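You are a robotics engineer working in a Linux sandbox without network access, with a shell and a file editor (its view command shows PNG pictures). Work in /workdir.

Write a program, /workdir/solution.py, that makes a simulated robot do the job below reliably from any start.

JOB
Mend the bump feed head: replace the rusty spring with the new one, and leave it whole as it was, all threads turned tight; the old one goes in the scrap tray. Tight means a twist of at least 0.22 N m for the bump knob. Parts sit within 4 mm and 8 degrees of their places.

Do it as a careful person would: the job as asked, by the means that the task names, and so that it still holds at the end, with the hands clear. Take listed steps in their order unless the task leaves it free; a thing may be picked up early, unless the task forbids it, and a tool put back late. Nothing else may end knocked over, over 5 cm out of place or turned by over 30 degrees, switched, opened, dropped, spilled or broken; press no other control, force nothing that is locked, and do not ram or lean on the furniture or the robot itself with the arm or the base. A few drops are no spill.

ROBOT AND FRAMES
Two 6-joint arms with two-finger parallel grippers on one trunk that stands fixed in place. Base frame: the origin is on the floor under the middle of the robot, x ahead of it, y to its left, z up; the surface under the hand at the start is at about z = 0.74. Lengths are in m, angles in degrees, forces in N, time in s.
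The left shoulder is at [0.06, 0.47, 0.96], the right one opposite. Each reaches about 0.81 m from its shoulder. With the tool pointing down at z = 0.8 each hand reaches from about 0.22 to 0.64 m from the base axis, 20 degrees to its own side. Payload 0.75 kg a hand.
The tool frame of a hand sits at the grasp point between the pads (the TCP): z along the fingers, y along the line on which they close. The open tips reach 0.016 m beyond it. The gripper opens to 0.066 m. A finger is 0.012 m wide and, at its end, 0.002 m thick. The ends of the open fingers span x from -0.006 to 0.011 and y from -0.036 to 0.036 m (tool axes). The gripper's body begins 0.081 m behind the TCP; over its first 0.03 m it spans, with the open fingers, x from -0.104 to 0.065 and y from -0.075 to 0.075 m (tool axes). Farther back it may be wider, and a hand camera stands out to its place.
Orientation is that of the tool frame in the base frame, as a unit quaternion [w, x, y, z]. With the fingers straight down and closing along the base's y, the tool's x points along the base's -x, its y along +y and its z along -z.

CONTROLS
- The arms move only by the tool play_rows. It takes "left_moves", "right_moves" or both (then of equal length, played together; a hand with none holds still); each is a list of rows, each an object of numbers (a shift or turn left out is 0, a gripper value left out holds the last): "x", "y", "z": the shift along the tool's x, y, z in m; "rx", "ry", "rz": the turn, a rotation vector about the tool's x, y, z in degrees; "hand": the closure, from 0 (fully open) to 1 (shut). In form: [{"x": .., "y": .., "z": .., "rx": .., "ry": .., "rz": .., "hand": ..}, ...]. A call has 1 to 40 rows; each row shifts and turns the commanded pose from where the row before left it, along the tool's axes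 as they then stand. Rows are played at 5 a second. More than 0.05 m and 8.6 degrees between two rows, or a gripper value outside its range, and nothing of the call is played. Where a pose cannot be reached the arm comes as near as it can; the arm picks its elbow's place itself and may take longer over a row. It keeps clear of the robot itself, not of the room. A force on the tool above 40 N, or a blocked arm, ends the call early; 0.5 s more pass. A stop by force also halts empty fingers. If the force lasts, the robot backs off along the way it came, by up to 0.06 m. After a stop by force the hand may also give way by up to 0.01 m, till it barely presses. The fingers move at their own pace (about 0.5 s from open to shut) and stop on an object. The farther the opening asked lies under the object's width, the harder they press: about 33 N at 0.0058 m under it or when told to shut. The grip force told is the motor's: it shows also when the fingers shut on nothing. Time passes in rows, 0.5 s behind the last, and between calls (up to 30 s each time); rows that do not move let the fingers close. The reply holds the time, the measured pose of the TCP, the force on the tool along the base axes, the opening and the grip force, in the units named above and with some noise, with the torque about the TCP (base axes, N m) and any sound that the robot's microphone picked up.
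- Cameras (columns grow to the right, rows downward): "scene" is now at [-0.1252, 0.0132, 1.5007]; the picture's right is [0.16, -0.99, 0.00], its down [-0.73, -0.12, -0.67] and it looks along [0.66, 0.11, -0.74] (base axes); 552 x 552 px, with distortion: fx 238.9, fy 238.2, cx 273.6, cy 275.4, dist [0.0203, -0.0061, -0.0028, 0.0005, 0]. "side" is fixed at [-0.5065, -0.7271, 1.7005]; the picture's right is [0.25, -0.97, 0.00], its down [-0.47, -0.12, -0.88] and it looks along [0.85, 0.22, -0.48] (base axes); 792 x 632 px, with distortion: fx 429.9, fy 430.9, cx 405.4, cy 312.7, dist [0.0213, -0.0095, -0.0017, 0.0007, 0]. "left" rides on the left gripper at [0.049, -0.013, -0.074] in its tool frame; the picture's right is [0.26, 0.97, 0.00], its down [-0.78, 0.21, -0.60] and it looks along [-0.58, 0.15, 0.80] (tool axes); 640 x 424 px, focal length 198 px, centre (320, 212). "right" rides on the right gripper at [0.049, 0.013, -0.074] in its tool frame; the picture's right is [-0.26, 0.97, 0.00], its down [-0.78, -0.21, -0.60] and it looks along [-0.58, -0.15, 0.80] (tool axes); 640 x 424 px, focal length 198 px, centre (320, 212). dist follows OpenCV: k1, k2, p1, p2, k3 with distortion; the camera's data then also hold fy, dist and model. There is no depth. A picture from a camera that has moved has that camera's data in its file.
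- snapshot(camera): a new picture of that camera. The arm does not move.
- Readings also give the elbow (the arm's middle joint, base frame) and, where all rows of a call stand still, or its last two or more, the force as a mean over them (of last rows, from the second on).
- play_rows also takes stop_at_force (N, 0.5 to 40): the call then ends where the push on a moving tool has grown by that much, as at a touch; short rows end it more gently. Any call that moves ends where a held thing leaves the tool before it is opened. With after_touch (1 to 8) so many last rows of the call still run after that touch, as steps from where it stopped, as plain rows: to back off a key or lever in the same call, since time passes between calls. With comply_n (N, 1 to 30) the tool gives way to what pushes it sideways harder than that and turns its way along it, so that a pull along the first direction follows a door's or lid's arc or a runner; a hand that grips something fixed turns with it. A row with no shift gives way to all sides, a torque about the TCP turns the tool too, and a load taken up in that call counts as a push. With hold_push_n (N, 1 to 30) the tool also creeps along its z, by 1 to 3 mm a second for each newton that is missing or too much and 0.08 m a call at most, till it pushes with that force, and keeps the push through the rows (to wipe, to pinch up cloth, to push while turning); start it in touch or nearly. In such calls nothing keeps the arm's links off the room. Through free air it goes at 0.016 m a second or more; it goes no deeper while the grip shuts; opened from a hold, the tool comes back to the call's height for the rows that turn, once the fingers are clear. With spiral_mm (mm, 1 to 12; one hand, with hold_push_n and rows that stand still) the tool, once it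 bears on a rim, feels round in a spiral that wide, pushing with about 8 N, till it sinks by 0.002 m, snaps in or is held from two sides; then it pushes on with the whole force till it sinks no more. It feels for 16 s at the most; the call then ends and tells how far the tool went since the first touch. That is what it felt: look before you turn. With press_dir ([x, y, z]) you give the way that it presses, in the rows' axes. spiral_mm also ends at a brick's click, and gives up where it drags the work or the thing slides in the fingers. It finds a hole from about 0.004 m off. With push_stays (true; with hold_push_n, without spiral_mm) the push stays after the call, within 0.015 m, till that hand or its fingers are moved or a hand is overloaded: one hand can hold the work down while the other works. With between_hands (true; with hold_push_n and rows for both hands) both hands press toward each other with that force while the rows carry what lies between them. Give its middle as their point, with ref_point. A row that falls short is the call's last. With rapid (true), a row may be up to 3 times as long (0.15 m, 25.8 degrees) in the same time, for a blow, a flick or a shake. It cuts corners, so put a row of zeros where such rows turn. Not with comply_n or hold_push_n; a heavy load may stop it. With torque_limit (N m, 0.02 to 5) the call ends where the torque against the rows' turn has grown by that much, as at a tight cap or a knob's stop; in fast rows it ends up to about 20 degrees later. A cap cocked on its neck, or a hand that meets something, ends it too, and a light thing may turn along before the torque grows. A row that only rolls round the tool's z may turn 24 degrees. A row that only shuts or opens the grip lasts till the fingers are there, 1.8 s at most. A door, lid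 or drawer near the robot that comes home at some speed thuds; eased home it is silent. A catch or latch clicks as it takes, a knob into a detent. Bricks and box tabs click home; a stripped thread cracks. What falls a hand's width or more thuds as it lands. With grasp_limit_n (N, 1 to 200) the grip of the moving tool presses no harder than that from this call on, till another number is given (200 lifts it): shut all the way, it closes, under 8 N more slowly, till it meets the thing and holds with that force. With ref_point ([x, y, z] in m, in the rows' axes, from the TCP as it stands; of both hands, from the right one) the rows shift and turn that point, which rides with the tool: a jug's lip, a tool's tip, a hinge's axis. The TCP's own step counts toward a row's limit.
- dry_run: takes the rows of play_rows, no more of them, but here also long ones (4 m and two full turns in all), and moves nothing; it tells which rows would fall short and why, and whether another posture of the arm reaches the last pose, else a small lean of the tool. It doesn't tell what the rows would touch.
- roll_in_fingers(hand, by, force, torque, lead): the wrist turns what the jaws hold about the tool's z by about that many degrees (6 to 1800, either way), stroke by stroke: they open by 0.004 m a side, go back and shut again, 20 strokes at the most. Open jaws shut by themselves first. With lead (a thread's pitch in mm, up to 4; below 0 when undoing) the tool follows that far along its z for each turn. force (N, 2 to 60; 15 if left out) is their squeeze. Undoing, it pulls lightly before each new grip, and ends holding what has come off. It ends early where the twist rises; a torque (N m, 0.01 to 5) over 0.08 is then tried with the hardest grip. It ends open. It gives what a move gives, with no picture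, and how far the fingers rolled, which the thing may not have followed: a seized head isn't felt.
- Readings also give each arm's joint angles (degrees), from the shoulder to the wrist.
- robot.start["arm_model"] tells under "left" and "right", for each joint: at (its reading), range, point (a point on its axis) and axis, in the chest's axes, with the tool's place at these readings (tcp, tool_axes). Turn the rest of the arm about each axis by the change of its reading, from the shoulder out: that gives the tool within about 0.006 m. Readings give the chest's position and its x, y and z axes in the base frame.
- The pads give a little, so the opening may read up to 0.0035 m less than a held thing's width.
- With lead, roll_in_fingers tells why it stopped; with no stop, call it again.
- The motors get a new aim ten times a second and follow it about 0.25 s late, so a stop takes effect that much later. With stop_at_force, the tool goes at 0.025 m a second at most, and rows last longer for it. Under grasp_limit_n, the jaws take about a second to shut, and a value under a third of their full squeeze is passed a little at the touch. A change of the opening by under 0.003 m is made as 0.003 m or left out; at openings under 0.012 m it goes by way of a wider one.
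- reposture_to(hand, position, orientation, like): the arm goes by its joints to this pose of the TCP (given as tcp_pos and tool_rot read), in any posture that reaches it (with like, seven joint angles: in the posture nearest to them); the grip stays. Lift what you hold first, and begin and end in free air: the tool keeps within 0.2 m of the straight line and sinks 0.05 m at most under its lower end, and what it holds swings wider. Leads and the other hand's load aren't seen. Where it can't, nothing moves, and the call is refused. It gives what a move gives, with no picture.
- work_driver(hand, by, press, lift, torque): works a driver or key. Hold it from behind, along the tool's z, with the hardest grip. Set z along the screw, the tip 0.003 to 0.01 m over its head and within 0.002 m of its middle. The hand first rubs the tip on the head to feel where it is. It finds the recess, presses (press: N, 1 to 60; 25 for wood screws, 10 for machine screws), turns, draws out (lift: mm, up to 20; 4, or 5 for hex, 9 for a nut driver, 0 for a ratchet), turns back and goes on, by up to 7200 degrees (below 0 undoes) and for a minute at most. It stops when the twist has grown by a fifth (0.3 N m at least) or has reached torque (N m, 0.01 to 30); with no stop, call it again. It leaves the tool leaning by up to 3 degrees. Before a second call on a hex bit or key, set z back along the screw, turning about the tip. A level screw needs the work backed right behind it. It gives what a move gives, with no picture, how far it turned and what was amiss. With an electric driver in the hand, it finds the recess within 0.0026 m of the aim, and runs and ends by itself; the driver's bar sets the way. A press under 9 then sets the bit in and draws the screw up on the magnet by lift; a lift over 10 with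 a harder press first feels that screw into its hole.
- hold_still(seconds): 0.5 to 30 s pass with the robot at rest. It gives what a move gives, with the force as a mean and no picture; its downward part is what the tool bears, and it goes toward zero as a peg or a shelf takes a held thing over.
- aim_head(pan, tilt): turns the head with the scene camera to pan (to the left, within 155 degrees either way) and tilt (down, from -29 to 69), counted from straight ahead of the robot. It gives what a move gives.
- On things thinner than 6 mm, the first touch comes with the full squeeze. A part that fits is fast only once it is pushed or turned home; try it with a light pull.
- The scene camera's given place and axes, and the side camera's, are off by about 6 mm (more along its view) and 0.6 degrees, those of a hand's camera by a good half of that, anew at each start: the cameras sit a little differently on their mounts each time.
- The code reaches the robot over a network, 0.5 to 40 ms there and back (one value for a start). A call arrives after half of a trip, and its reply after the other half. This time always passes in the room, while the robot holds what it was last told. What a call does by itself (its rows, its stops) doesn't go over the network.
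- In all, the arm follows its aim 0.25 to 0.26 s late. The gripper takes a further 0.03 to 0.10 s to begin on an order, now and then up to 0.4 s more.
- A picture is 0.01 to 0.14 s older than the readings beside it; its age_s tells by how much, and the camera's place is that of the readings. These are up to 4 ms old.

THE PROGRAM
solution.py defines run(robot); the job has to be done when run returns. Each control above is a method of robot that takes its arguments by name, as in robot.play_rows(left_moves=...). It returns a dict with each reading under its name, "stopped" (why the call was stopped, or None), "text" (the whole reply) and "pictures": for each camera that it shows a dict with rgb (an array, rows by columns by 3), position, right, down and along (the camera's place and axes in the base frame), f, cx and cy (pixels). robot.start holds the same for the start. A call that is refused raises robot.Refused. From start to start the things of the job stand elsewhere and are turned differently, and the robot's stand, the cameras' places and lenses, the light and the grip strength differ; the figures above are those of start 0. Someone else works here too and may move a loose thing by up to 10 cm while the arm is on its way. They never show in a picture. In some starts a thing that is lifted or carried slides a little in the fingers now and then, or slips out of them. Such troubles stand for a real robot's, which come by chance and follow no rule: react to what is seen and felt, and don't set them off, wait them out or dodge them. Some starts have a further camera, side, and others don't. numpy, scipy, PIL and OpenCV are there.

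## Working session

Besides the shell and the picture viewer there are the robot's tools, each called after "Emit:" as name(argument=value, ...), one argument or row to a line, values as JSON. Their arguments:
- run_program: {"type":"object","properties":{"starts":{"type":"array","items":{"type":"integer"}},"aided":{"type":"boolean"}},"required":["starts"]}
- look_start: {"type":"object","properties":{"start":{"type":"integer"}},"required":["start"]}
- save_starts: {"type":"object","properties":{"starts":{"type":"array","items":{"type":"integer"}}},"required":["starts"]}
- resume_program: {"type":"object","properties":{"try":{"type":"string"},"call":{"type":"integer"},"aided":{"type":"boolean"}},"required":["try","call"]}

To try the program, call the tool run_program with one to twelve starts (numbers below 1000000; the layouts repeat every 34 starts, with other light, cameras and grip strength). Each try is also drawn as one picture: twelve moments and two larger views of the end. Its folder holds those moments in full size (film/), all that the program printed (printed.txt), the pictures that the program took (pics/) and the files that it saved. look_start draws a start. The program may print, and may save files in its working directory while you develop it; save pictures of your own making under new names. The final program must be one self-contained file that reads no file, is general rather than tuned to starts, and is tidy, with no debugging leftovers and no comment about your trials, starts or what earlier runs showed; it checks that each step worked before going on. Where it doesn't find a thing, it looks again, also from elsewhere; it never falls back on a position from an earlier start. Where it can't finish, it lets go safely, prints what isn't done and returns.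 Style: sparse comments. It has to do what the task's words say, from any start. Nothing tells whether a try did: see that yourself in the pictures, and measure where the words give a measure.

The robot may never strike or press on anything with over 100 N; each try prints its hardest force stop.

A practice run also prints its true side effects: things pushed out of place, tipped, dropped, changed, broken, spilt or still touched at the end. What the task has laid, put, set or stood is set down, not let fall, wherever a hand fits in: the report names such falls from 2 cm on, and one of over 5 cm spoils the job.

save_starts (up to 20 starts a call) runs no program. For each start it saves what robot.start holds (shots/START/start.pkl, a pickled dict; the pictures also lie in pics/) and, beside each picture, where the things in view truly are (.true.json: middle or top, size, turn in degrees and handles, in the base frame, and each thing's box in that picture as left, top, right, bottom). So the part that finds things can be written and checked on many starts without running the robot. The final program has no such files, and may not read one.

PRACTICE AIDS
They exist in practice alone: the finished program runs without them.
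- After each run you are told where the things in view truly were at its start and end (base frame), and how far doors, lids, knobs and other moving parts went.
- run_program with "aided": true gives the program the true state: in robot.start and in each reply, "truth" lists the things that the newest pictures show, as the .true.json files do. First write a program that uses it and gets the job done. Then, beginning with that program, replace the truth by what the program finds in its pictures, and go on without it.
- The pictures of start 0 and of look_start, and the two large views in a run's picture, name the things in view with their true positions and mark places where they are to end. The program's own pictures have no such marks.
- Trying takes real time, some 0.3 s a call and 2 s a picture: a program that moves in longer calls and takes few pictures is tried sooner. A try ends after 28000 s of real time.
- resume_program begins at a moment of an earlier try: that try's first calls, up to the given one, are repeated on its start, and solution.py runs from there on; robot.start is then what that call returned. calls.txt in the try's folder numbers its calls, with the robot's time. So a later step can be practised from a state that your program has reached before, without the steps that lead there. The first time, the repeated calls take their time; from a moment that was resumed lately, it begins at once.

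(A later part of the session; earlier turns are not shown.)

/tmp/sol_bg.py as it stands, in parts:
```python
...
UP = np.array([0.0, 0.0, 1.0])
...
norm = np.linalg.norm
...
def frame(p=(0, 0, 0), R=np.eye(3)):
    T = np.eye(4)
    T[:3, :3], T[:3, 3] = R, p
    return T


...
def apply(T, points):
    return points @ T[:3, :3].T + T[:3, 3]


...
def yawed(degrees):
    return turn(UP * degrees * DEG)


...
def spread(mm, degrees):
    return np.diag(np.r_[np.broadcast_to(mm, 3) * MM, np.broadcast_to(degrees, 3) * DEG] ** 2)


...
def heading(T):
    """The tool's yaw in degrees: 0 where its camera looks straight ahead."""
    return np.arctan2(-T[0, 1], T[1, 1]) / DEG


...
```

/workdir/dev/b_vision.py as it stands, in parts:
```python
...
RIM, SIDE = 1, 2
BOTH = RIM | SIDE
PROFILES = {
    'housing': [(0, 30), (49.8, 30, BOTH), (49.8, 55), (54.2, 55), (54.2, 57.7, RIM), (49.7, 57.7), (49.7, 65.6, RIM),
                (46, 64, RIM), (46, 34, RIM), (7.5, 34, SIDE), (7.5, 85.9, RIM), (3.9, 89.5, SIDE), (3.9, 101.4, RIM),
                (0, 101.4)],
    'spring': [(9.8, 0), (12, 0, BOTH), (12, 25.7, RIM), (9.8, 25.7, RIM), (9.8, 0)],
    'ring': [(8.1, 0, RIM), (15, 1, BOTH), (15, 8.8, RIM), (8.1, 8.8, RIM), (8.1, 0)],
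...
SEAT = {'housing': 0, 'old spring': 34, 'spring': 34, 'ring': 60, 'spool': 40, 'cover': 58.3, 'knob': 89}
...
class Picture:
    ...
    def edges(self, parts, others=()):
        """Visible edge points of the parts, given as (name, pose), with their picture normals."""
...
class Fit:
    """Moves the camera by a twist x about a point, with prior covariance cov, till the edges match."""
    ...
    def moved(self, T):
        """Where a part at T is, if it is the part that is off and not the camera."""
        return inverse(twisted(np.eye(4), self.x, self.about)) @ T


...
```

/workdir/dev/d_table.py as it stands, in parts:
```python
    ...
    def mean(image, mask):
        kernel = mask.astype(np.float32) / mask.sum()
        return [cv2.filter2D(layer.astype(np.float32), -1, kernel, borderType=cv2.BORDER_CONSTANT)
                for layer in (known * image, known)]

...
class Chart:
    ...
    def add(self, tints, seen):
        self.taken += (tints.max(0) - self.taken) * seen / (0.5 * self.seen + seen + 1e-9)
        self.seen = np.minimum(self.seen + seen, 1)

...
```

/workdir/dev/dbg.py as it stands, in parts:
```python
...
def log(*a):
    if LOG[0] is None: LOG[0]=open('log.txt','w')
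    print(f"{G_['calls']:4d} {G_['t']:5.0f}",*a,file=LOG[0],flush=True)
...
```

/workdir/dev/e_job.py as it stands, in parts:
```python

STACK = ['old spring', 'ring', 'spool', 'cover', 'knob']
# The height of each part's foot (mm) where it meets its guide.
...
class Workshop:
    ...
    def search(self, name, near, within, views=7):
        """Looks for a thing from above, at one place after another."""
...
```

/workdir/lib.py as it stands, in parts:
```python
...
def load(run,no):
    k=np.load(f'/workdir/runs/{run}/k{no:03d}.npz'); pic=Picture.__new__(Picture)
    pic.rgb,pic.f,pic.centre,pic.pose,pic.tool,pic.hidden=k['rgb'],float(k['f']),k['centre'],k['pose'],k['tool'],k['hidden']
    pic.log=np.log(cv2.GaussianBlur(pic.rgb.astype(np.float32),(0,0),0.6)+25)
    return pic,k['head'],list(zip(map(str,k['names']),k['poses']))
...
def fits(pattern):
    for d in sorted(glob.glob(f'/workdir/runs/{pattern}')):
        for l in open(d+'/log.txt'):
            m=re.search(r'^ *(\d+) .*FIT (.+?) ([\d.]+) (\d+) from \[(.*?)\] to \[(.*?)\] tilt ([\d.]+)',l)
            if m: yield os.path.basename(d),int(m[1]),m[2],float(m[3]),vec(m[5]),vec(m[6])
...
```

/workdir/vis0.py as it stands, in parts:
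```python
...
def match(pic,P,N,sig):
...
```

```bash
cd /workdir && awk '/===== 8/,/===== 9/' runs/023_start57/log.txt | grep -v "CAND\|LOOK" | cut -c1-170 | sed -n 18,175p
```

```text
 215   308       TRUTH thrust ring [0.371, 0.082, 0.861] yaw -90.0 tilt 1 [0.856, 0.866]
 215   308    l travel.go 11 p [  1.7   1.9 135.2] e [ 1.9  1.5 -1.1] F [  7 -10  -2] Tz 0.05 gap 28.6 foot 118.3  
 216   308  FIT ring 0.5 79 from [  2.1   0.8 117.5] to [  1.2   1.9 117.5] tilt 0.3
 216   308  FIT ring 0.57 78 from [  2.1   0.8 117.5] to [  0.1   2.8 119.6] tilt 2.1
 217   309       TRUTH thrust ring [0.372, 0.079, 0.86] yaw -90.0 tilt 2 [0.854, 0.865]
 217   309    l put_on.thread_on 1 p [  2.3  -0.9 133. ] e [0.8 0.3 0.7] F [ 8 -9 -2] Tz 0.02 gap 28.6 foot 118.1  
 218   310       TRUTH thrust ring [0.37, 0.077, 0.853] yaw -91.0 tilt 2 [0.848, 0.859]
 218   310    l bears.step 3 p [ -0.   -2.5 126.6] e [-0.9 -1.1 -0.7] F [ 0 -1  4] Tz -0.05 gap 28.6 foot 111.7  
 219   311       TRUTH thrust ring [0.371, 0.078, 0.849] yaw -91.0 tilt 2 [0.844, 0.854]
 219   311    l bears.step 2 p [  0.9  -1.6 122.2] e [-0.9 -1.2 -0.1] F [ 0 -1  3] Tz -0.05 gap 28.6 foot 107.3  
 220   312       TRUTH thrust ring [0.372, 0.078, 0.844] yaw -90.0 tilt 2 [0.838, 0.849]
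 220   312    l bears.step 2 p [  1.9  -1.6 117. ] e [-0.3 -1.5 -0.3] F [ 0 -2  3] Tz -0.03 gap 28.6 foot 102.1  
 221   313       TRUTH thrust ring [0.372, 0.079, 0.841] yaw -91.0 tilt 2 [0.836, 0.846]
 221   313    l bears.step 1 p [  1.8  -0.9 114.3] e [-0.1 -1.2  0.1] F [1 0 4] Tz 0.05 gap 28.6 foot 99.4  
 222   313  FIT ring 0.63 78 from [ 0.7 -0.2 99.2] to [ 0.6 -0.2 99.1] tilt 0.3
 222   313  FIT ring 0.63 79 from [ 0.7 -0.2 99.2] to [ 0.7 -0.3 99. ] tilt 1.2
 223   314       TRUTH thrust ring [0.371, 0.079, 0.835] yaw -91.0 tilt 2 [0.83, 0.84]
 223   314    l bears.step 2 p [  1.1  -0.8 108.4] e [-0.7 -1.  -0.7] F [-1  2  2] Tz -0.07 gap 28.6 foot 93.4  
 224   315       TRUTH thrust ring [0.371, 0.079, 0.831] yaw -91.0 tilt 2 [0.826, 0.837]
 224   315    l bears.step 1 p [  1.3  -0.7 104.6] e [-0.8 -0.6 -1.1] F [-2  0  3] Tz 0.06 gap 28.6 foot 89.6  
 225   316    l bears.step 1 p [  2.   -0.5 103.9] e [-0.3 -0.1  0.6] F [ 0 -2  7] Tz -0.11 gap 28.6 foot 88.9  
 226   316    l wriggle.spin 1 p [  0.9  -0.5 103.4] e [-1.4 -0.2  0.2] F [-2  2  5] Tz 0.14 gap 28.6 foot 88.4  
 227   317    l wriggle.spin 1 p [  1.2  -0.3 103.2] e [-1.   0.2 -0. ] F [0 1 5] Tz -0.11 gap 28.6 foot 88.2  
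 228   318       TRUTH thrust ring [0.371, 0.079, 0.828] yaw -96.0 tilt 12 [0.819, 0.837]
 228   318    l bears.step 3 p [  1.2  -1.2 100.7] e [-1.  -0.8  5.5] F [-1 -2 10] Tz -0.08 gap 28.3 foot 85.7  
 229   320       TRUTH thrust ring [0.372, 0.078, 0.834] yaw -96.0 tilt 12 [0.825, 0.843]
 229   320    l lift_out.step 3 p [  2.3  -1.6 106.8] e [ 0.9 -0.4  0.1] F [ 0 -1 -6] Tz -0.05 gap 28.3 foot 91.8  
 230   320       TRUTH thrust ring [0.372, 0.078, 0.838] yaw -96.0 tilt 12 [0.829, 0.846]
 230   320    l lift_out.step 2 p [  2.   -1.4 110.2] e [ 1.  -0.5 -0.7] F [ 0 -1 -5] Tz -0.08 gap 28.3 foot 95.2  
 231   322       TRUTH thrust ring [0.372, 0.078, 0.834] yaw -96.0 tilt 12 [0.826, 0.843]
 231   322    l bears.step 3 p [  1.9  -1.2 107. ] e [ 1.3 -0.6  1.1] F [-4  6  1] Tz 0.05 gap 28.3 foot 92.0  
 232   322       TRUTH thrust ring [0.371, 0.078, 0.831] yaw -96.0 tilt 12 [0.822, 0.84]
 232   322    l bears.step 1 p [  1.   -1.8 103.8] e [ 0.8 -1.4  0.4] F [-7 10  1] Tz -0.07 gap 28.3 foot 88.8  
 233   323       TRUTH thrust ring [0.371, 0.079, 0.828] yaw -96.0 tilt 12 [0.82, 0.837]
 233   323    l bears.step 2 p [  0.5  -0.5 101.1] e [ 0.1 -0.8  0.2] F [ 1 -2  3] Tz 0.06 gap 28.3 foot 86.1  
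 234   324    l bears.step 2 p [ 1.  -0.9 99.9] e [ 0.1 -0.8  1.5] F [-6  7  2] Tz -0.12 gap 28.3 foot 84.9  
 235   325       TRUTH thrust ring [0.37, 0.08, 0.822] yaw -96.0 tilt 13 [0.813, 0.831]
 235   325    l bears.step 2 p [ 0.2  0.3 94.7] e [-0.8  0.4 -1.2] F [1 0 3] Tz -0.03 gap 28.3 foot 79.7  
 236   326    l bears.step 3 p [ 0.4  0.1 94.2] e [-0.5  0.2  6.3] F [-2  2 13] Tz -0.07 gap 28.3 foot 79.2  
 237   328       TRUTH thrust ring [0.371, 0.079, 0.826] yaw -96.0 tilt 12 [0.817, 0.834]
 237   328    l lift_out.step 3 p [ 1.  -0.2 98.4] e [ 0.   0.3 -1.8] F [-1  0 -5] Tz 0.07 gap 28.3 foot 83.4  
 238   329       TRUTH thrust ring [0.372, 0.078, 0.837] yaw -96.0 tilt 12 [0.828, 0.846]
 238   329    l lift_out.step 3 p [  2.   -1.2 109.6] e [ 0.8 -0.2 -0.1] F [ 0  0 -5] Tz 0.06 gap 28.3 foot 94.6  
 239   330       TRUTH thrust ring [0.37, 0.077, 0.834] yaw -96.0 tilt 12 [0.825, 0.843]
 239   330    l bears.step 3 p [  0.5  -2.7 106.8] e [-0.5 -1.4  1.7] F [ 2 -1  3] Tz 0.03 gap 28.3 foot 91.8  
 240   330       TRUTH thrust ring [0.372, 0.078, 0.831] yaw -96.0 tilt 12 [0.822, 0.84]
 240   330    l bears.step 1 p [  2.   -1.5 103.4] e [ 0.3 -0.9  0.8] F [ 1 -2  3] Tz 0.09 gap 28.3 foot 88.4  
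 241   331       TRUTH thrust ring [0.372, 0.078, 0.829] yaw -96.0 tilt 12 [0.82, 0.838]
 241   331    l bears.step 1 p [  2.5  -1.6 102. ] e [ 0.7 -1.1  1.9] F [ 1 -3  7] Tz 0.03 gap 28.3 foot 87.1  
 242   332       TRUTH thrust ring [0.371, 0.079, 0.827] yaw -117.0 tilt 13 [0.818, 0.836]
 242   332    l wriggle.spin 1 p [ 1.1 -0.3 99.3] e [-0.6  0.2 -0.8] F [-1 -2  3] Tz 0.11 gap 28.3 foot 84.3  
 243   333    l wriggle.spin 1 p [ 1.3 -0.2 99.1] e [-0.5  0.3 -1. ] F [-2  1  2] Tz -0.11 gap 28.3 foot 84.1  
 244   334       TRUTH thrust ring [0.37, 0.08, 0.822] yaw -97.0 tilt 13 [0.813, 0.831]
 244   334    l bears.step 3 p [ 0.6  0.2 94.4] e [-1.1  0.7  2.3] F [ 0  0 10] Tz -0.1 gap 28.3 foot 79.5  
 245   335       TRUTH thrust ring [0.371, 0.079, 0.828] yaw -97.0 tilt 12 [0.819, 0.836]
 245   335    l lift_out.step 3 p [  1.4  -0.3 100.1] e [ 0.3  0.2 -0.3] F [-1 -1 -5] Tz -0.09 gap 28.3 foot 85.1  
 246   336       TRUTH thrust ring [0.372, 0.078, 0.837] yaw -97.0 tilt 12 [0.828, 0.846]
 246   336    l lift_out.step 3 p [  2.1  -1.1 109.9] e [ 1.  -0.2 -0.1] F [-1  0 -4] Tz -0.09 gap 28.3 foot 94.9  
 247   337       TRUTH thrust ring [0.372, 0.078, 0.844] yaw -97.0 tilt 12 [0.835, 0.852]
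 247   337    l lift_out.step 2 p [  2.4  -1.5 116.2] e [ 0.6 -0.4  0.3] F [ 0  0 -4] Tz -0.07 gap 28.3 foot 101.2  
 248   338       TRUTH thrust ring [0.372, 0.078, 0.852] yaw -97.0 tilt 12 [0.844, 0.861]
 248   338    l lift_out.step 3 p [  2.9  -1.9 125.3] e [ 1.5 -0.9 -0.2] F [ 0  0 -6] Tz -0.05 gap 28.3 foot 110.3  
 249   339       TRUTH thrust ring [0.372, 0.078, 0.858] yaw -97.0 tilt 12 [0.849, 0.867]
 249   339    l lift_out.step 2 p [  2.5  -1.4 130.2] e [ 1.8 -0.8 -0.4] F [ 0 -1 -5] Tz -0.08 gap 28.3 foot 115.3  
 250   339  FIT ring 0.36 80 from [  1.1  -1.  115.5] to [  0.3   0.4 115.3] tilt 0.1
 250   339  FIT ring 0.56 76 from [  1.1  -1.  115.5] to [  0.7   0.  115.7] tilt 10.7
 251   341       TRUTH thrust ring [0.372, 0.078, 0.86] yaw -96.0 tilt 2 [0.855, 0.865]
 251   341    l put_on.thread_on 3 p [  1.3  -0.2 132.3] e [ 1.  -0.1 -0.2] F [ 7 -8 -2] Tz -0.07 gap 28.3 foot 117.2  
 252   342       TRUTH thrust ring [0.371, 0.078, 0.856] yaw -96.0 tilt 2 [0.851, 0.862]
 252   342    l bears.step 3 p [ -0.5   0.3 128.9] e [-0.   0.3  1.5] F [ 1 -1  2] Tz 0.06 gap 28.3 foot 113.9  
 253   343       TRUTH thrust ring [0.37, 0.078, 0.851] yaw -96.0 tilt 2 [0.846, 0.856]
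 253   343    l bears.step 2 p [ -0.8   0.1 123.7] e [-0.9  0.3  1.2] F [ 1 -1  2] Tz -0.08 gap 28.3 foot 108.6  
 254   344       TRUTH thrust ring [0.37, 0.078, 0.846] yaw -96.0 tilt 2 [0.841, 0.852]
 254   344    l bears.step 2 p [ -0.6  -0.3 118.6] e [-1.4  0.   1.2] F [ 0 -1  3] Tz -0.01 gap 28.3 foot 103.6  
 255   345       TRUTH thrust ring [0.371, 0.078, 0.841] yaw -96.0 tilt 2 [0.836, 0.846]
 255   345    l bears.step 2 p [ -0.3  -0.1 113.7] e [-1.7  0.1  0.8] F [ 1 -2  4] Tz -0.09 gap 28.3 foot 98.7  
 256   345  FIT ring 0.53 75 from [-0.2 -0.6 98.8] to [-0.5 -0.8 98.9] tilt 0.1
 256   345  FIT ring 0.55 74 from [-0.2 -0.6 98.8] to [ -1.9   0.3 100.6] tilt 3.3
 257   346       TRUTH thrust ring [0.372, 0.078, 0.836] yaw -96.0 tilt 2 [0.831, 0.841]
 257   346    l bears.step 2 p [  0.7   0.2 108.3] e [-1.5 -0.2  0.6] F [ 1 -2  4] Tz -0.02 gap 28.3 foot 93.3  
 258   346       TRUTH thrust ring [0.372, 0.078, 0.833] yaw -96.0 tilt 2 [0.828, 0.838]
 258   346    l bears.step 1 p [  0.8  -0.2 104.8] e [-1.4 -0.6  0.4] F [ 2 -1  3] Tz -0.04 gap 28.3 foot 89.8  
 259   347       TRUTH thrust ring [0.372, 0.078, 0.831] yaw -96.0 tilt 2 [0.826, 0.836]
 259   347    l bears.step 1 p [  0.9   0.2 103.3] e [-1.4 -0.7  1.3] F [ 1 -2  6] Tz 0.07 gap 28.3 foot 88.3  
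 260   348    l bears.step 1 p [  0.9   0.3 103.3] e [-1.4 -0.6  3.8] F [-1  0  8] Tz 0.07 gap 28.3 foot 88.2  
 261   349       TRUTH thrust ring [0.37, 0.078, 0.831] yaw -117.0 tilt 6 [0.824, 0.837]
 261   349    l wriggle.spin 1 p [ -0.9  -0.3 102.4] e [-3.2 -1.4  3. ] F [ 0 -2  9] Tz 0.08 gap 28.3 foot 87.4  
 262   350       TRUTH thrust ring [0.371, 0.079, 0.83] yaw -97.0 tilt 2 [0.825, 0.835]
 262   350    l wriggle.spin 1 p [  0.2   1.4 102. ] e [-2.1  0.5  2.6] F [-2  2  7] Tz -0.11 gap 28.3 foot 87.0  
 263   351       TRUTH thrust ring [0.372, 0.079, 0.837] yaw -97.0 tilt 2 [0.832, 0.842]
 263   351    l lift_out.step 3 p [  1.1   1.2 109. ] e [0.7 0.4 0.9] F [-1  0 -5] Tz 0.08 gap 28.3 foot 94.0  
 264   352       TRUTH thrust ring [0.37, 0.08, 0.832] yaw -97.0 tilt 2 [0.827, 0.838]
 264   352    l bears.step 3 p [ -0.9   1.5 104.3] e [-0.4  1.6  0.2] F [0 1 2] Tz -0.1 gap 28.3 foot 89.3  
 265   353       TRUTH thrust ring [0.372, 0.077, 0.832] yaw -97.0 tilt 2 [0.827, 0.837]
 265   353    l bears.step 2 p [  0.5  -1.1 104.2] e [ 0.5 -0.   2.6] F [-5  8  2] Tz -0.04 gap 28.3 foot 89.2  
 266   354    l bears.step 2 p [  0.3  -1.1 103.6] e [ 0.8 -0.8  4.5] F [ 2 -2 11] Tz 0.03 gap 28.3 foot 88.6  
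 267   354       TRUTH thrust ring [0.369, 0.077, 0.83] yaw -118.0 tilt 7 [0.824, 0.837]
 267   354    l wriggle.spin 1 p [ -2.1  -1.  102.4] e [-1.6 -0.7  3.3] F [0 1 9] Tz 0.13 gap 28.3 foot 87.4  
 268   355       TRUTH thrust ring [0.371, 0.079, 0.83] yaw -98.0 tilt 3 [0.824, 0.835]
 268   355    l wriggle.spin 1 p [ -0.5   0.7 101.7] e [-0.1  1.   2.6] F [-1  3  4] Tz -0.06 gap 28.3 foot 86.7  
 269   356       TRUTH thrust ring [0.371, 0.079, 0.829] yaw -98.0 tilt 7 [0.822, 0.836]
 269   356    l bears.step 3 p [ -0.2   0.1 100.5] e [0.2 0.4 9.4] F [-3  6 15] Tz -0.07 gap 28.3 foot 85.4  
 270   358       TRUTH thrust ring [0.371, 0.078, 0.836] yaw -98.0 tilt 8 [0.829, 0.843]
 270   358    l lift_out.step 3 p [ -0.5  -0.2 107.6] e [-0.7 -0.4  1.2] F [-1  0 -5] Tz 0.04 gap 28.0 foot 92.6  
 271   358       TRUTH thrust ring [0.372, 0.077, 0.834] yaw -98.0 tilt 7 [0.827, 0.841]
 271   358    l bears.step 2 p [  1.4  -1.2 106. ] e [ 0.  -1.2  2.2] F [-6  7  2] Tz -0.06 gap 28.0 foot 91.0  
 272   360       TRUTH thrust ring [0.372, 0.078, 0.831] yaw -98.0 tilt 7 [0.824, 0.838]
 272   360    l bears.step 2 p [  0.4   0.2 102.7] e [-0.8 -0.4  1.4] F [ 0 -3  3] Tz 0.03 gap 28.0 foot 87.7  
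 273   360    l bears.step 2 p [  0.3  -0.3 101.4] e [-1.4 -0.5  2.6] F [-8 10  2] Tz 0.07 gap 28.0 foot 86.4  
 274   361    l bears.step 2 p [  0.4  -0.3 101.3] e [-1.9 -0.5  5. ] F [-2  1 10] Tz 0.12 gap 28.0 foot 86.3  
 275   362       TRUTH thrust ring [0.37, 0.078, 0.829] yaw -119.0 tilt 10 [0.821, 0.836]
 275   362    l wriggle.spin 1 p [ -1.4  -0.1 100.1] e [-3.7 -0.4  3.8] F [-4  1  9] Tz 0.18 gap 28.0 foot 85.1  
 276   363       TRUTH thrust ring [0.371, 0.08, 0.824] yaw -99.0 tilt 8 [0.817, 0.832]
 276   363    l wriggle.spin 1 p [-0.4  1.4 96.1] e [-2.7  1.2 -0.2] F [-2  0  3] Tz -0.06 gap 28.0 foot 81.1  
 277   364       TRUTH thrust ring [0.37, 0.08, 0.815] yaw -99.0 tilt 8 [0.808, 0.823]
 277   364    l bears.step 3 p [-0.7  1.8 87.3] e [-3.   1.6 -1.1] F [-3  2  3] Tz -0.09 gap 28.0 foot 72.3  
 278   365       TRUTH thrust ring [0.37, 0.08, 0.809] yaw -99.0 tilt 8 [0.801, 0.816]
 278   365    l bears.step 3 p [-0.5  1.5 80.3] e [-2.8  1.3 -0. ] F [-1  0  5] Tz -0.11 gap 28.0 foot 65.3  
 279   366       TRUTH thrust ring [0.37, 0.08, 0.806] yaw -99.0 tilt 8 [0.799, 0.814]
 279   366    l bears.step 1 p [-0.7  1.7 78. ] e [-3.   1.5  1. ] F [-2  2  7] Tz -0.02 gap 28.0 foot 63.0  
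 280   367    l bears.step 1 p [-0.5  1.3 77.3] e [-2.8  1.1  3.8] F [-4  2 11] Tz -0.11 gap 28.0 foot 62.3  
 281   368       TRUTH thrust ring [0.37, 0.08, 0.805] yaw -99.0 tilt 0 [0.8, 0.809]
 281   368    l release.set_gap 2 p [-1.2  2.  77.5] e [-0.7  0.6  0.2] F [-1  1 -1] Tz 0.0 gap 48.2   
 282   370    l put_on.release 6 p [ -0.9   1.  122.6] e [ 0.3 -1.   0.1] F [-1  0 -6] Tz 0.03 gap 48.2   
 283   370  FIT ring 0.77 80 from [ 0.  0. 60.] to [-1.4  1.1 64.1] tilt 0.2
 283   370 ===== 9 putting the spool in
```

```bash
cd /workdir && cat > t6.py <<'E'
import re,glob,sys,numpy as np
np.set_printoptions(precision=1,suppress=True,linewidth=200)
TN={'spring':'new spring','ring':'thrust ring','spool':'wound spool','cover':'head cover','knob':'bump knob'}
def vec(s): return np.array([float(x) for x in s.replace(',',' ').split()])
res={k:[] for k in TN}
for d in sorted(sum((glob.glob(f'runs/{r}_start*') for r in sys.argv[1:]),[])):
    truth={}; head=None; part=None; dz=[]; dxy=[]; side=None; n=0; fresh=None
    def done():
        if part and dz: res[part].append((d[5:],np.median(dz),np.mean(dxy,0) if dxy else np.zeros(2)*np.nan,n))
    for l in open(d+'/log.txt'):
        m=re.search(r'^ *(\d+).*TRUTH (.+?) \[(.*?)\] yaw (\S+) tilt (\S+) \[(.*?)\]',l)
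        if m:
            truth[m[2]]=(vec(m[3]),float(m[5]),vec(m[6]),int(m[1]))
            if m[2]=='head cover' and head is None: head=vec(m[3])[:2]
        m=re.search(r'===== \d+ (.*)',l)
        if m:
            done(); dz=[]; dxy=[]; n=0; m=re.match(r'putting the (.*) in',m[1]); part=m[1] if m else None
        if not part or TN[part] not in truth: continue
        c,t,ft,call=truth[TN[part]]
        if np.linalg.norm(c[:2]-head)>.01: continue
        m=re.search(r'^ *(\d+) +\d+ +([lr]) (\S+) .* foot (\S+)',l)
        if m:
            side=m[2]; n+= 'wriggle' in m[3]
            if int(m[1])==call and t<4 and 80<float(m[4])<112 and 'bears' in m[3]: dz.append(float(m[4])-((ft.mean()-.74)*1e3-{'spring':13,'ring':4.5,'spool':24.7,'cover':13.5,'knob':11.5}[part]))
        m=re.search(r'^ *(\d+) .*FIT '+part+r' (\S+) \d+ from \[(.*?)\] to \[(.*?)\] tilt (\S+)',l)
        if m and side and int(m[1])==call+1 and fresh!=m[1] and vec(m[4])[2]>75:
            fresh=m[1]; e=vec(m[4])[:2]-(c[:2]-head)*1e3; u=head-np.array([.06,.47 if side=='l' else -.47]); u/=np.linalg.norm(u); dxy.append([e@u,e@[-u[1],u[0]]])
    done()
for k,v in res.items():
    print(k,'dz',np.round(np.mean([x[1] for x in v]),2),np.round(np.std([x[1] for x in v]),2),'dxy',np.nanmean([x[2] for x in v],0),np.nanstd([x[2] for x in v],0),'wriggles',[x[3]//2 for x in v])
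    if k in('ring','spring','spool'):
        print('   dz ',np.array([x[1] for x in v])); print('   fwd',np.array([x[2][0] for x in v])); print('   lat',np.array([x[2][1] for x in v]))
E
python3 t6.py 020 021 023
```

```text
spring dz -1.3 1.08 dxy [1.1 0.4] [0.5 0.4] wriggles [0, 0, 0, 0, 0, 0, 0, 0, 0, 0, 0, 0, 0, 0, 0, 0, 0, 0, 0, 0, 0, 0, 0, 0, 0, 0, 0, 0, 0, 0, 0, 0, 0, 0, 0]
   dz  [-3.9 -0.4 -0.1 -2.2 -0.6 -1.8 -2.  -3.5 -1.3 -0.9 -1.5 -0.8 -1.4 -0.  -0.4 -2.8 -2.  -2.  -1.7 -4.  -2.2 -1.2 -1.3 -0.9 -0.9 -0.3  0.4 -0.7  0.5 -1.2 -1.3 -0.3 -1.7 -0.6 -0.4]
   fwd [2.4 0.8 1.2 2.2 0.9 1.8 1.6 2.  0.4 0.9 1.2 1.2 0.8 0.6 0.9 1.4 1.5 1.3 0.8 0.9 1.2 0.7 1.2 0.9 1.6 1.1 0.1 0.6 0.5 1.2 1.5 1.2 0.9 0.9 1. ]
   lat [-0.7  0.2  0.7 -0.3  0.6  0.3  0.5  0.7 -0.3  0.3  0.8  0.4  0.9  0.7  0.7  0.4  0.8  0.8  0.5  0.4  0.1  0.2  0.7  0.7  0.6  0.7 -0.2  0.9  0.4  0.1  0.8  0.5  0.2  0.4  0.2]
ring dz 1.15 0.56 dxy [-0.6  0. ] [0.3 0.3] wriggles [1, 0, 0, 0, 0, 1, 0, 1, 0, 0, 0, 0, 2, 0, 1, 0, 0, 1, 1, 1, 0, 0, 0, 0, 0, 1, 0, 5, 0, 0, 0, 1, 0, 0, 1]
   dz  [0.5 1.6 1.3 1.3 1.5 1.5 0.5 2.3 0.4 0.9 1.3 0.4 2.  0.9 1.3 0.5 0.7 1.  0.7 0.5 1.  1.2 0.5 0.9 1.7 1.4 1.4 2.2 2.5 1.7 1.4 0.7 1.3 0.3 1.2]
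   fwd [-0.6 -0.9 -0.7 -0.1 -0.6 -0.7 -0.5 -0.8 -1.1 -0.5 -0.7 -0.4 -1.2 -0.5 -0.9 -0.1 -0.3 -0.6 -0.4 -0.5 -0.3 -0.1 -0.6 -0.4 -1.1 -0.7 -0.6 -1.5 -0.7 -1.2 -0.4 -0.8 -0.5 -0.7 -0.6]
   lat [ 0.5  0.2 -0.1  0.1  0.5  0.4  0.3 -0.6  0.1 -0.  -0.3  0.2  0.  -0.2  1.  -0.1 -0.2  0.1  0.3  0.  -0.1  0.2 -0.  -0.   0.2  0.  -0.1 -0.2 -0.6  0.2  0.1  0.3 -0.5 -0.2 -0.2]
spool dz -0.11 0.37 dxy [0.  0.1] [0.2 0.3] wriggles [0, 0, 0, 0, 0, 0, 0, 0, 0, 0, 0, 0, 0, 0, 0, 0, 0, 0, 0, 0, 0, 0, 0, 0, 0, 0, 0, 0, 0, 0, 0, 0, 0, 0, 0]
   dz  [-0.2 -0.2  0.2 -0.1 -0.2 -0.4 -0.3 -0.2 -0.1 -0.5 -0.3 -0.3 -0.3 -0.1  0.4 -0.3 -0.4 -0.2 -0.6 -0.4  1.5 -0.1 -0.1 -0.2  0.5  0.3 -0.2  0.  -0.1 -0.1 -0.4  0.1 -0.4  0.1 -0.1]
   fwd [ 0.1 -0.2 -0.2  0.4 -0.1  0.2  0.  -0.   0.3  0.2 -0.2  0.2  0.2  0.2 -0.1  0.2 -0.2  0.4 -0.1 -0.  -0.1  0.1  0.2 -0.1 -0.1  0.   0.2  0.2 -0.3 -0.1  0.2 -0.2 -0.4  0.   0.2]
   lat [-0.1  0.3  0.2 -0.1  0.4  0.2  0.  -0.1 -0.5 -0.1  0.3 -0.   0.4  0.4 -0.   0.1  0.3 -0.2  0.7 -0.5 -0.5  0.5  0.2  0.3  0.4  0.2  0.5  0.4 -0.  -0.5  0.9  0.4 -0.4  0.1  0.3]
cover dz -1.18 0.37 dxy [ 0.9 -0. ] [0.4 0.4] wriggles [0, 0, 0, 0, 0, 0, 0, 0, 0, 0, 0, 0, 0, 0, 0, 0, 0, 0, 0, 0, 0, 0, 0, 0, 0, 0, 0, 0, 0, 0, 0, 0, 0, 0, 0]
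knob dz 0.94 0.39 dxy [ 0.2 -0.1] [0.3 0.3] wriggles [0, 0, 1, 0, 0, 2, 0, 0, 0, 1, 1, 0, 0, 0, 1, 1, 0, 1, 1, 1, 1, 0, 0, 0, 0, 1, 0, 0, 1, 1, 0, 0, 1, 1, 0]
```

```bash
cd /workdir && cat > t7.py <<'E'
from lib import *
import pickle
TN={'spring':'new spring','ring':'thrust ring','spool':'wound spool','cover':'head cover','knob':'bump knob'}
HALF={'spring':13,'ring':4.5,'spool':24.7,'cover':13.5,'knob':11.5}
def vec(s): return np.array([float(x) for x in s.replace(',',' ').split()])
data={k:[] for k in TN}
for d in sorted(sum((glob.glob(f'runs/{r}_start*') for r in ('020','021','023')),[])):
    truth={}; head=None; part=None; fresh=None
    for l in open(d+'/log.txt'):
        m=re.search(r'^ *(\d+).*TRUTH (.+?) \[(.*?)\] yaw (\S+) tilt (\S+) \[(.*?)\]',l)
        if m:
            truth[m[2]]=(vec(m[3]),float(m[5]),vec(m[6]),int(m[1]))
            if m[2]=='head cover' and head is None: head=vec(m[3])[:2]
        m=re.search(r'===== \d+ (.*)',l)
        if m: m=re.match(r'putting the (.*) in',m[1]); part=m[1] if m else None
        if not part or TN[part] not in truth: continue
        c,t,ft,call=truth[TN[part]]
        m=re.search(r'^ *(\d+) .*FIT '+part+r' (\S+) \d+ from \[(.*?)\] to \[(.*?)\] tilt (\S+)',l)
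        if m and np.linalg.norm(c[:2]-head)<.01 and int(m[1])==call+1 and fresh!=m[1] and t<4 and vec(m[3])[2]>SEAT[part]+8:
            fresh=m[1]; pic,H,th=load(d[5:],int(m[1])); del pic.rgb
            data[part].append((pic,H,th,np.r_[(c[:2]-head)*1e3,((ft.mean()+c[2])/2-.74)*1e3-HALF[part]]))
print({k:len(v) for k,v in data.items()})
def test(name,show=False):
    out=[]
    for pic,H,th,tr in data[name]:
        T=dict(th)[name]; T=frame(H[:3,3]+tr*1e-3,T[:3,:3]); others=[t for t in th if t[0] not in(name,'tray')]; R=np.kron(np.eye(2),pic.tool[:3,:3])
        for _ in range(2):
            f=Fit(pic,lambda:pic.edges([(name,T)],others),apply(T,UP*.01),R@spread([2,1,2],.6)@R.T,4); T=f.moved(T)
        e=(T[:3,3]-H[:3,3])*1e3-tr; e=yawed(-heading(pic.tool))@e; out.append([*e,f.quality])
    out=np.array(out); return f'mean {out.mean(0).round(2).tolist()} sd {out.std(0).round(2).tolist()}'
E
cat > t8.py <<'E'
exec(open('t7.py').read())
for n in TN: print(n,test(n),flush=True)
for ro,ri,h,z0 in [(15.2,8.1,8.8,1),(15.4,8.1,8.8,1),(15,7.8,8.8,1),(15.2,7.9,8.8,1),(15.2,8.3,8.8,1),(15.2,8.1,9.2,1),(15.2,8.1,8.8,0),(15.2,8.1,9,0.5)]:
    PROFILES['ring']=[(ri,0,RIM),(ro,z0,BOTH),(ro,h,RIM),(ri,h,RIM),(ri,0)]; print(ro,ri,h,z0,test('ring'),flush=True)
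E
python3 t8.py
```

```text
{'spring': 72, 'ring': 72, 'spool': 69, 'cover': 70, 'knob': 63}
spring mean [0.81, 0.31, -0.88, 0.71] sd [0.52, 0.51, 0.85, 0.07]
ring mean [-0.61, 0.02, 1.12, 0.65] sd [0.4, 0.37, 0.53, 0.07]
spool mean [0.0, 0.15, -0.14, 0.84] sd [0.38, 0.44, 0.27, 0.04]
cover mean [0.99, -0.0, -1.36, 0.48] sd [0.41, 0.46, 0.39, 0.05]
knob mean [-0.15, 0.01, 0.92, 0.65] sd [0.36, 0.38, 0.33, 0.06]
15.2 8.1 8.8 1 mean [-0.14, 0.12, 0.23, 0.66] sd [0.38, 0.35, 0.5, 0.06]
15.4 8.1 8.8 1 mean [0.32, 0.22, -0.61, 0.66] sd [0.37, 0.35, 0.5, 0.05]
15 7.8 8.8 1 mean [-0.86, -0.08, 1.45, 0.62] sd [0.38, 0.37, 0.44, 0.05]
15.2 7.9 8.8 1 mean [-0.32, 0.06, 0.49, 0.63] sd [0.37, 0.35, 0.46, 0.05]
15.2 8.3 8.8 1 mean [-0.08, 0.16, 0.2, 0.63] sd [0.4, 0.37, 0.61, 0.07]
15.2 8.1 9.2 1 mean [0.01, 0.15, -0.33, 0.63] sd [0.38, 0.36, 0.57, 0.05]
15.2 8.1 8.8 0 mean [0.29, 0.22, -0.31, 0.7] sd [0.38, 0.35, 0.55, 0.06]
15.2 8.1 9 0.5 mean [0.15, 0.19, -0.31, 0.67] sd [0.38, 0.35, 0.56, 0.06]
```

```bash
cd /workdir && cat > t8.py <<'E'
exec(open('t7.py').read())
def run(name,make,x,step):
    def cost(x):
        PROFILES[name]=make(*x); s=test(name); v=eval(s[5:s.index(' sd')]); sd=eval(s[s.index('sd')+3:])
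        return -v[3]+.1*(v[0]**2+.3*v[2]**2+sd[0]**2+.3*sd[2]**2),s
    best,s=cost(x); x=list(x); print(name,x,s,flush=True)
    for st in step:
        for i in range(len(x)):
            for sg in (1,-1):
                moved=False
                while True:
                    y=list(x); y[i]=round(y[i]+sg*st,2); c,t=cost(y)
                    if c<best-1e-3: best,x,s,moved=c,y,t,True
                    else: break
                if moved: break
        print(name,x,s,flush=True)
if sys.argv[1]=='a':
    run('ring',lambda ro,ri,h:[(ri,0,RIM),(ro,0,BOTH),(ro,h,RIM),(ri,h,RIM),(ri,0)],[15.1,8.1,8.8],[.2,.1])
    run('cover',lambda a,b,c,d,e:[(a,0,BOTH),(a,b,RIM),(c,b,BOTH),(c,d,RIM),(e,d,RIM),(e,9)],[54.5,11.3,26.45,27,20.7],[.3,.15])
else:
    run('spring',lambda ro,ri,h:[(ri,0),(ro,0,BOTH),(ro,h,RIM),(ri,h,RIM),(ri,0)],[12,9.8,25.7],[.2,.1])
    run('knob',lambda a,b,c:[(0,0),(a,0,BOTH),(c,b,RIM),(15,20.5),(0,23)],[23,15.6,23],[.3,.15])
E
export OMP_NUM_THREADS=1; (timeout 560 python3 t8.py a > v/a.txt & timeout 560 python3 t8.py b > v/b.txt; wait); cat v/a.txt v/b.txt
```

```text
{'spring': 72, 'ring': 72, 'spool': 69, 'cover': 70, 'knob': 63}
ring [15.1, 8.1, 8.8] mean [0.03, 0.16, 0.15, 0.7] sd [0.38, 0.35, 0.55, 0.06]
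ring [15.1, 8.1, 8.6] mean [-0.04, 0.14, 0.41, 0.71] sd [0.37, 0.35, 0.53, 0.07]
ring [15.1, 8.1, 8.6] mean [-0.04, 0.14, 0.41, 0.71] sd [0.37, 0.35, 0.53, 0.07]
cover [54.5, 11.3, 26.45, 27, 20.7] mean [0.99, -0.0, -1.36, 0.48] sd [0.41, 0.46, 0.39, 0.05]
cover [54.2, 12.2, 26.15, 27, 20.4] mean [0.28, 0.07, -0.87, 0.44] sd [0.33, 0.37, 0.31, 0.05]
cover [53.6, 12.2, 26.15, 27, 20.4] mean [0.23, 0.02, -0.48, 0.47] sd [0.35, 0.37, 0.36, 0.05]
{'spring': 72, 'ring': 72, 'spool': 69, 'cover': 70, 'knob': 63}
spring [12, 9.8, 25.7] mean [0.81, 0.31, -0.88, 0.71] sd [0.52, 0.51, 0.85, 0.07]
spring [11.6, 9.8, 25.7] mean [0.12, 0.26, 0.3, 0.72] sd [0.51, 0.43, 0.78, 0.09]
spring [11.6, 9.8, 25.8] mean [0.14, 0.29, 0.19, 0.72] sd [0.5, 0.42, 0.72, 0.09]
knob [23, 15.6, 23] mean [-0.15, 0.01, 0.92, 0.65] sd [0.36, 0.38, 0.33, 0.06]
knob [23.3, 15.6, 23] mean [0.2, 0.11, 0.55, 0.65] sd [0.37, 0.42, 0.34, 0.06]
knob [23.3, 15.75, 23] mean [0.23, 0.14, 0.37, 0.65] sd [0.37, 0.43, 0.36, 0.06]
```

```bash
cd /workdir && cat > t9.py <<'E'
from lib import *
seen=set(); data={'spring':[],'old spring':[],'ring':[]}
for run,no,name,q,a,b in fits('02[13]_start*'):
    if name in data and q>.42 and b[2]<6 and (run,no,name) not in seen and no>18 and no<400 and os.path.exists(f'runs/{run}/k{no:03d}.npz'):
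        seen.add((run,no,name)); data[name].append((run,no,b))
for name in data:
    old=PROFILES[name]; ro,ri,h=(15.1,8.1,8.8) if name=='ring' else (11.7,9.8,25.8); res=[]
    new=[(ri,0,RIM if name=='ring' else 0),(ro,0,BOTH),(ro,h,RIM),(ri,h,RIM),(ri,0)]
    for run,no,b in data[name][:120]:
        pic,H,th=load(run,no); T=frame(H[:3,3]+b*1e-3*[1,1,0]); r=[]
        for P in (old,new):
            PROFILES[name]=P; f=Fit(pic,lambda:pic.edges([(name,T)],[t for t in th if t[0] not in(name,'tray')]),apply(T,UP*.01),spread([4,4,1.5],.7),8); r+=[f.quality,f.moved(T)[2,3]*1e3-740]
        res.append(r)
    res=np.array(res); print(name,len(res),res.mean(0).round(2).tolist(),np.percentile(res,[0,5],0).round(2).tolist())
E
python3 t9.py
```

```text
spring 117 [0.62, -0.51, 0.6, 0.24] [[0.43, -2.57, 0.43, -1.83], [0.52, -1.83, 0.5, -0.77]]
old spring 120 [0.66, -0.43, 0.64, 0.01] [[0.51, -2.77, 0.51, -1.62], [0.58, -1.9, 0.57, -1.26]]
ring 70 [0.78, 0.97, 0.77, 0.33] [[0.65, -0.97, 0.64, -1.6], [0.69, -0.43, 0.68, -1.09]]
```

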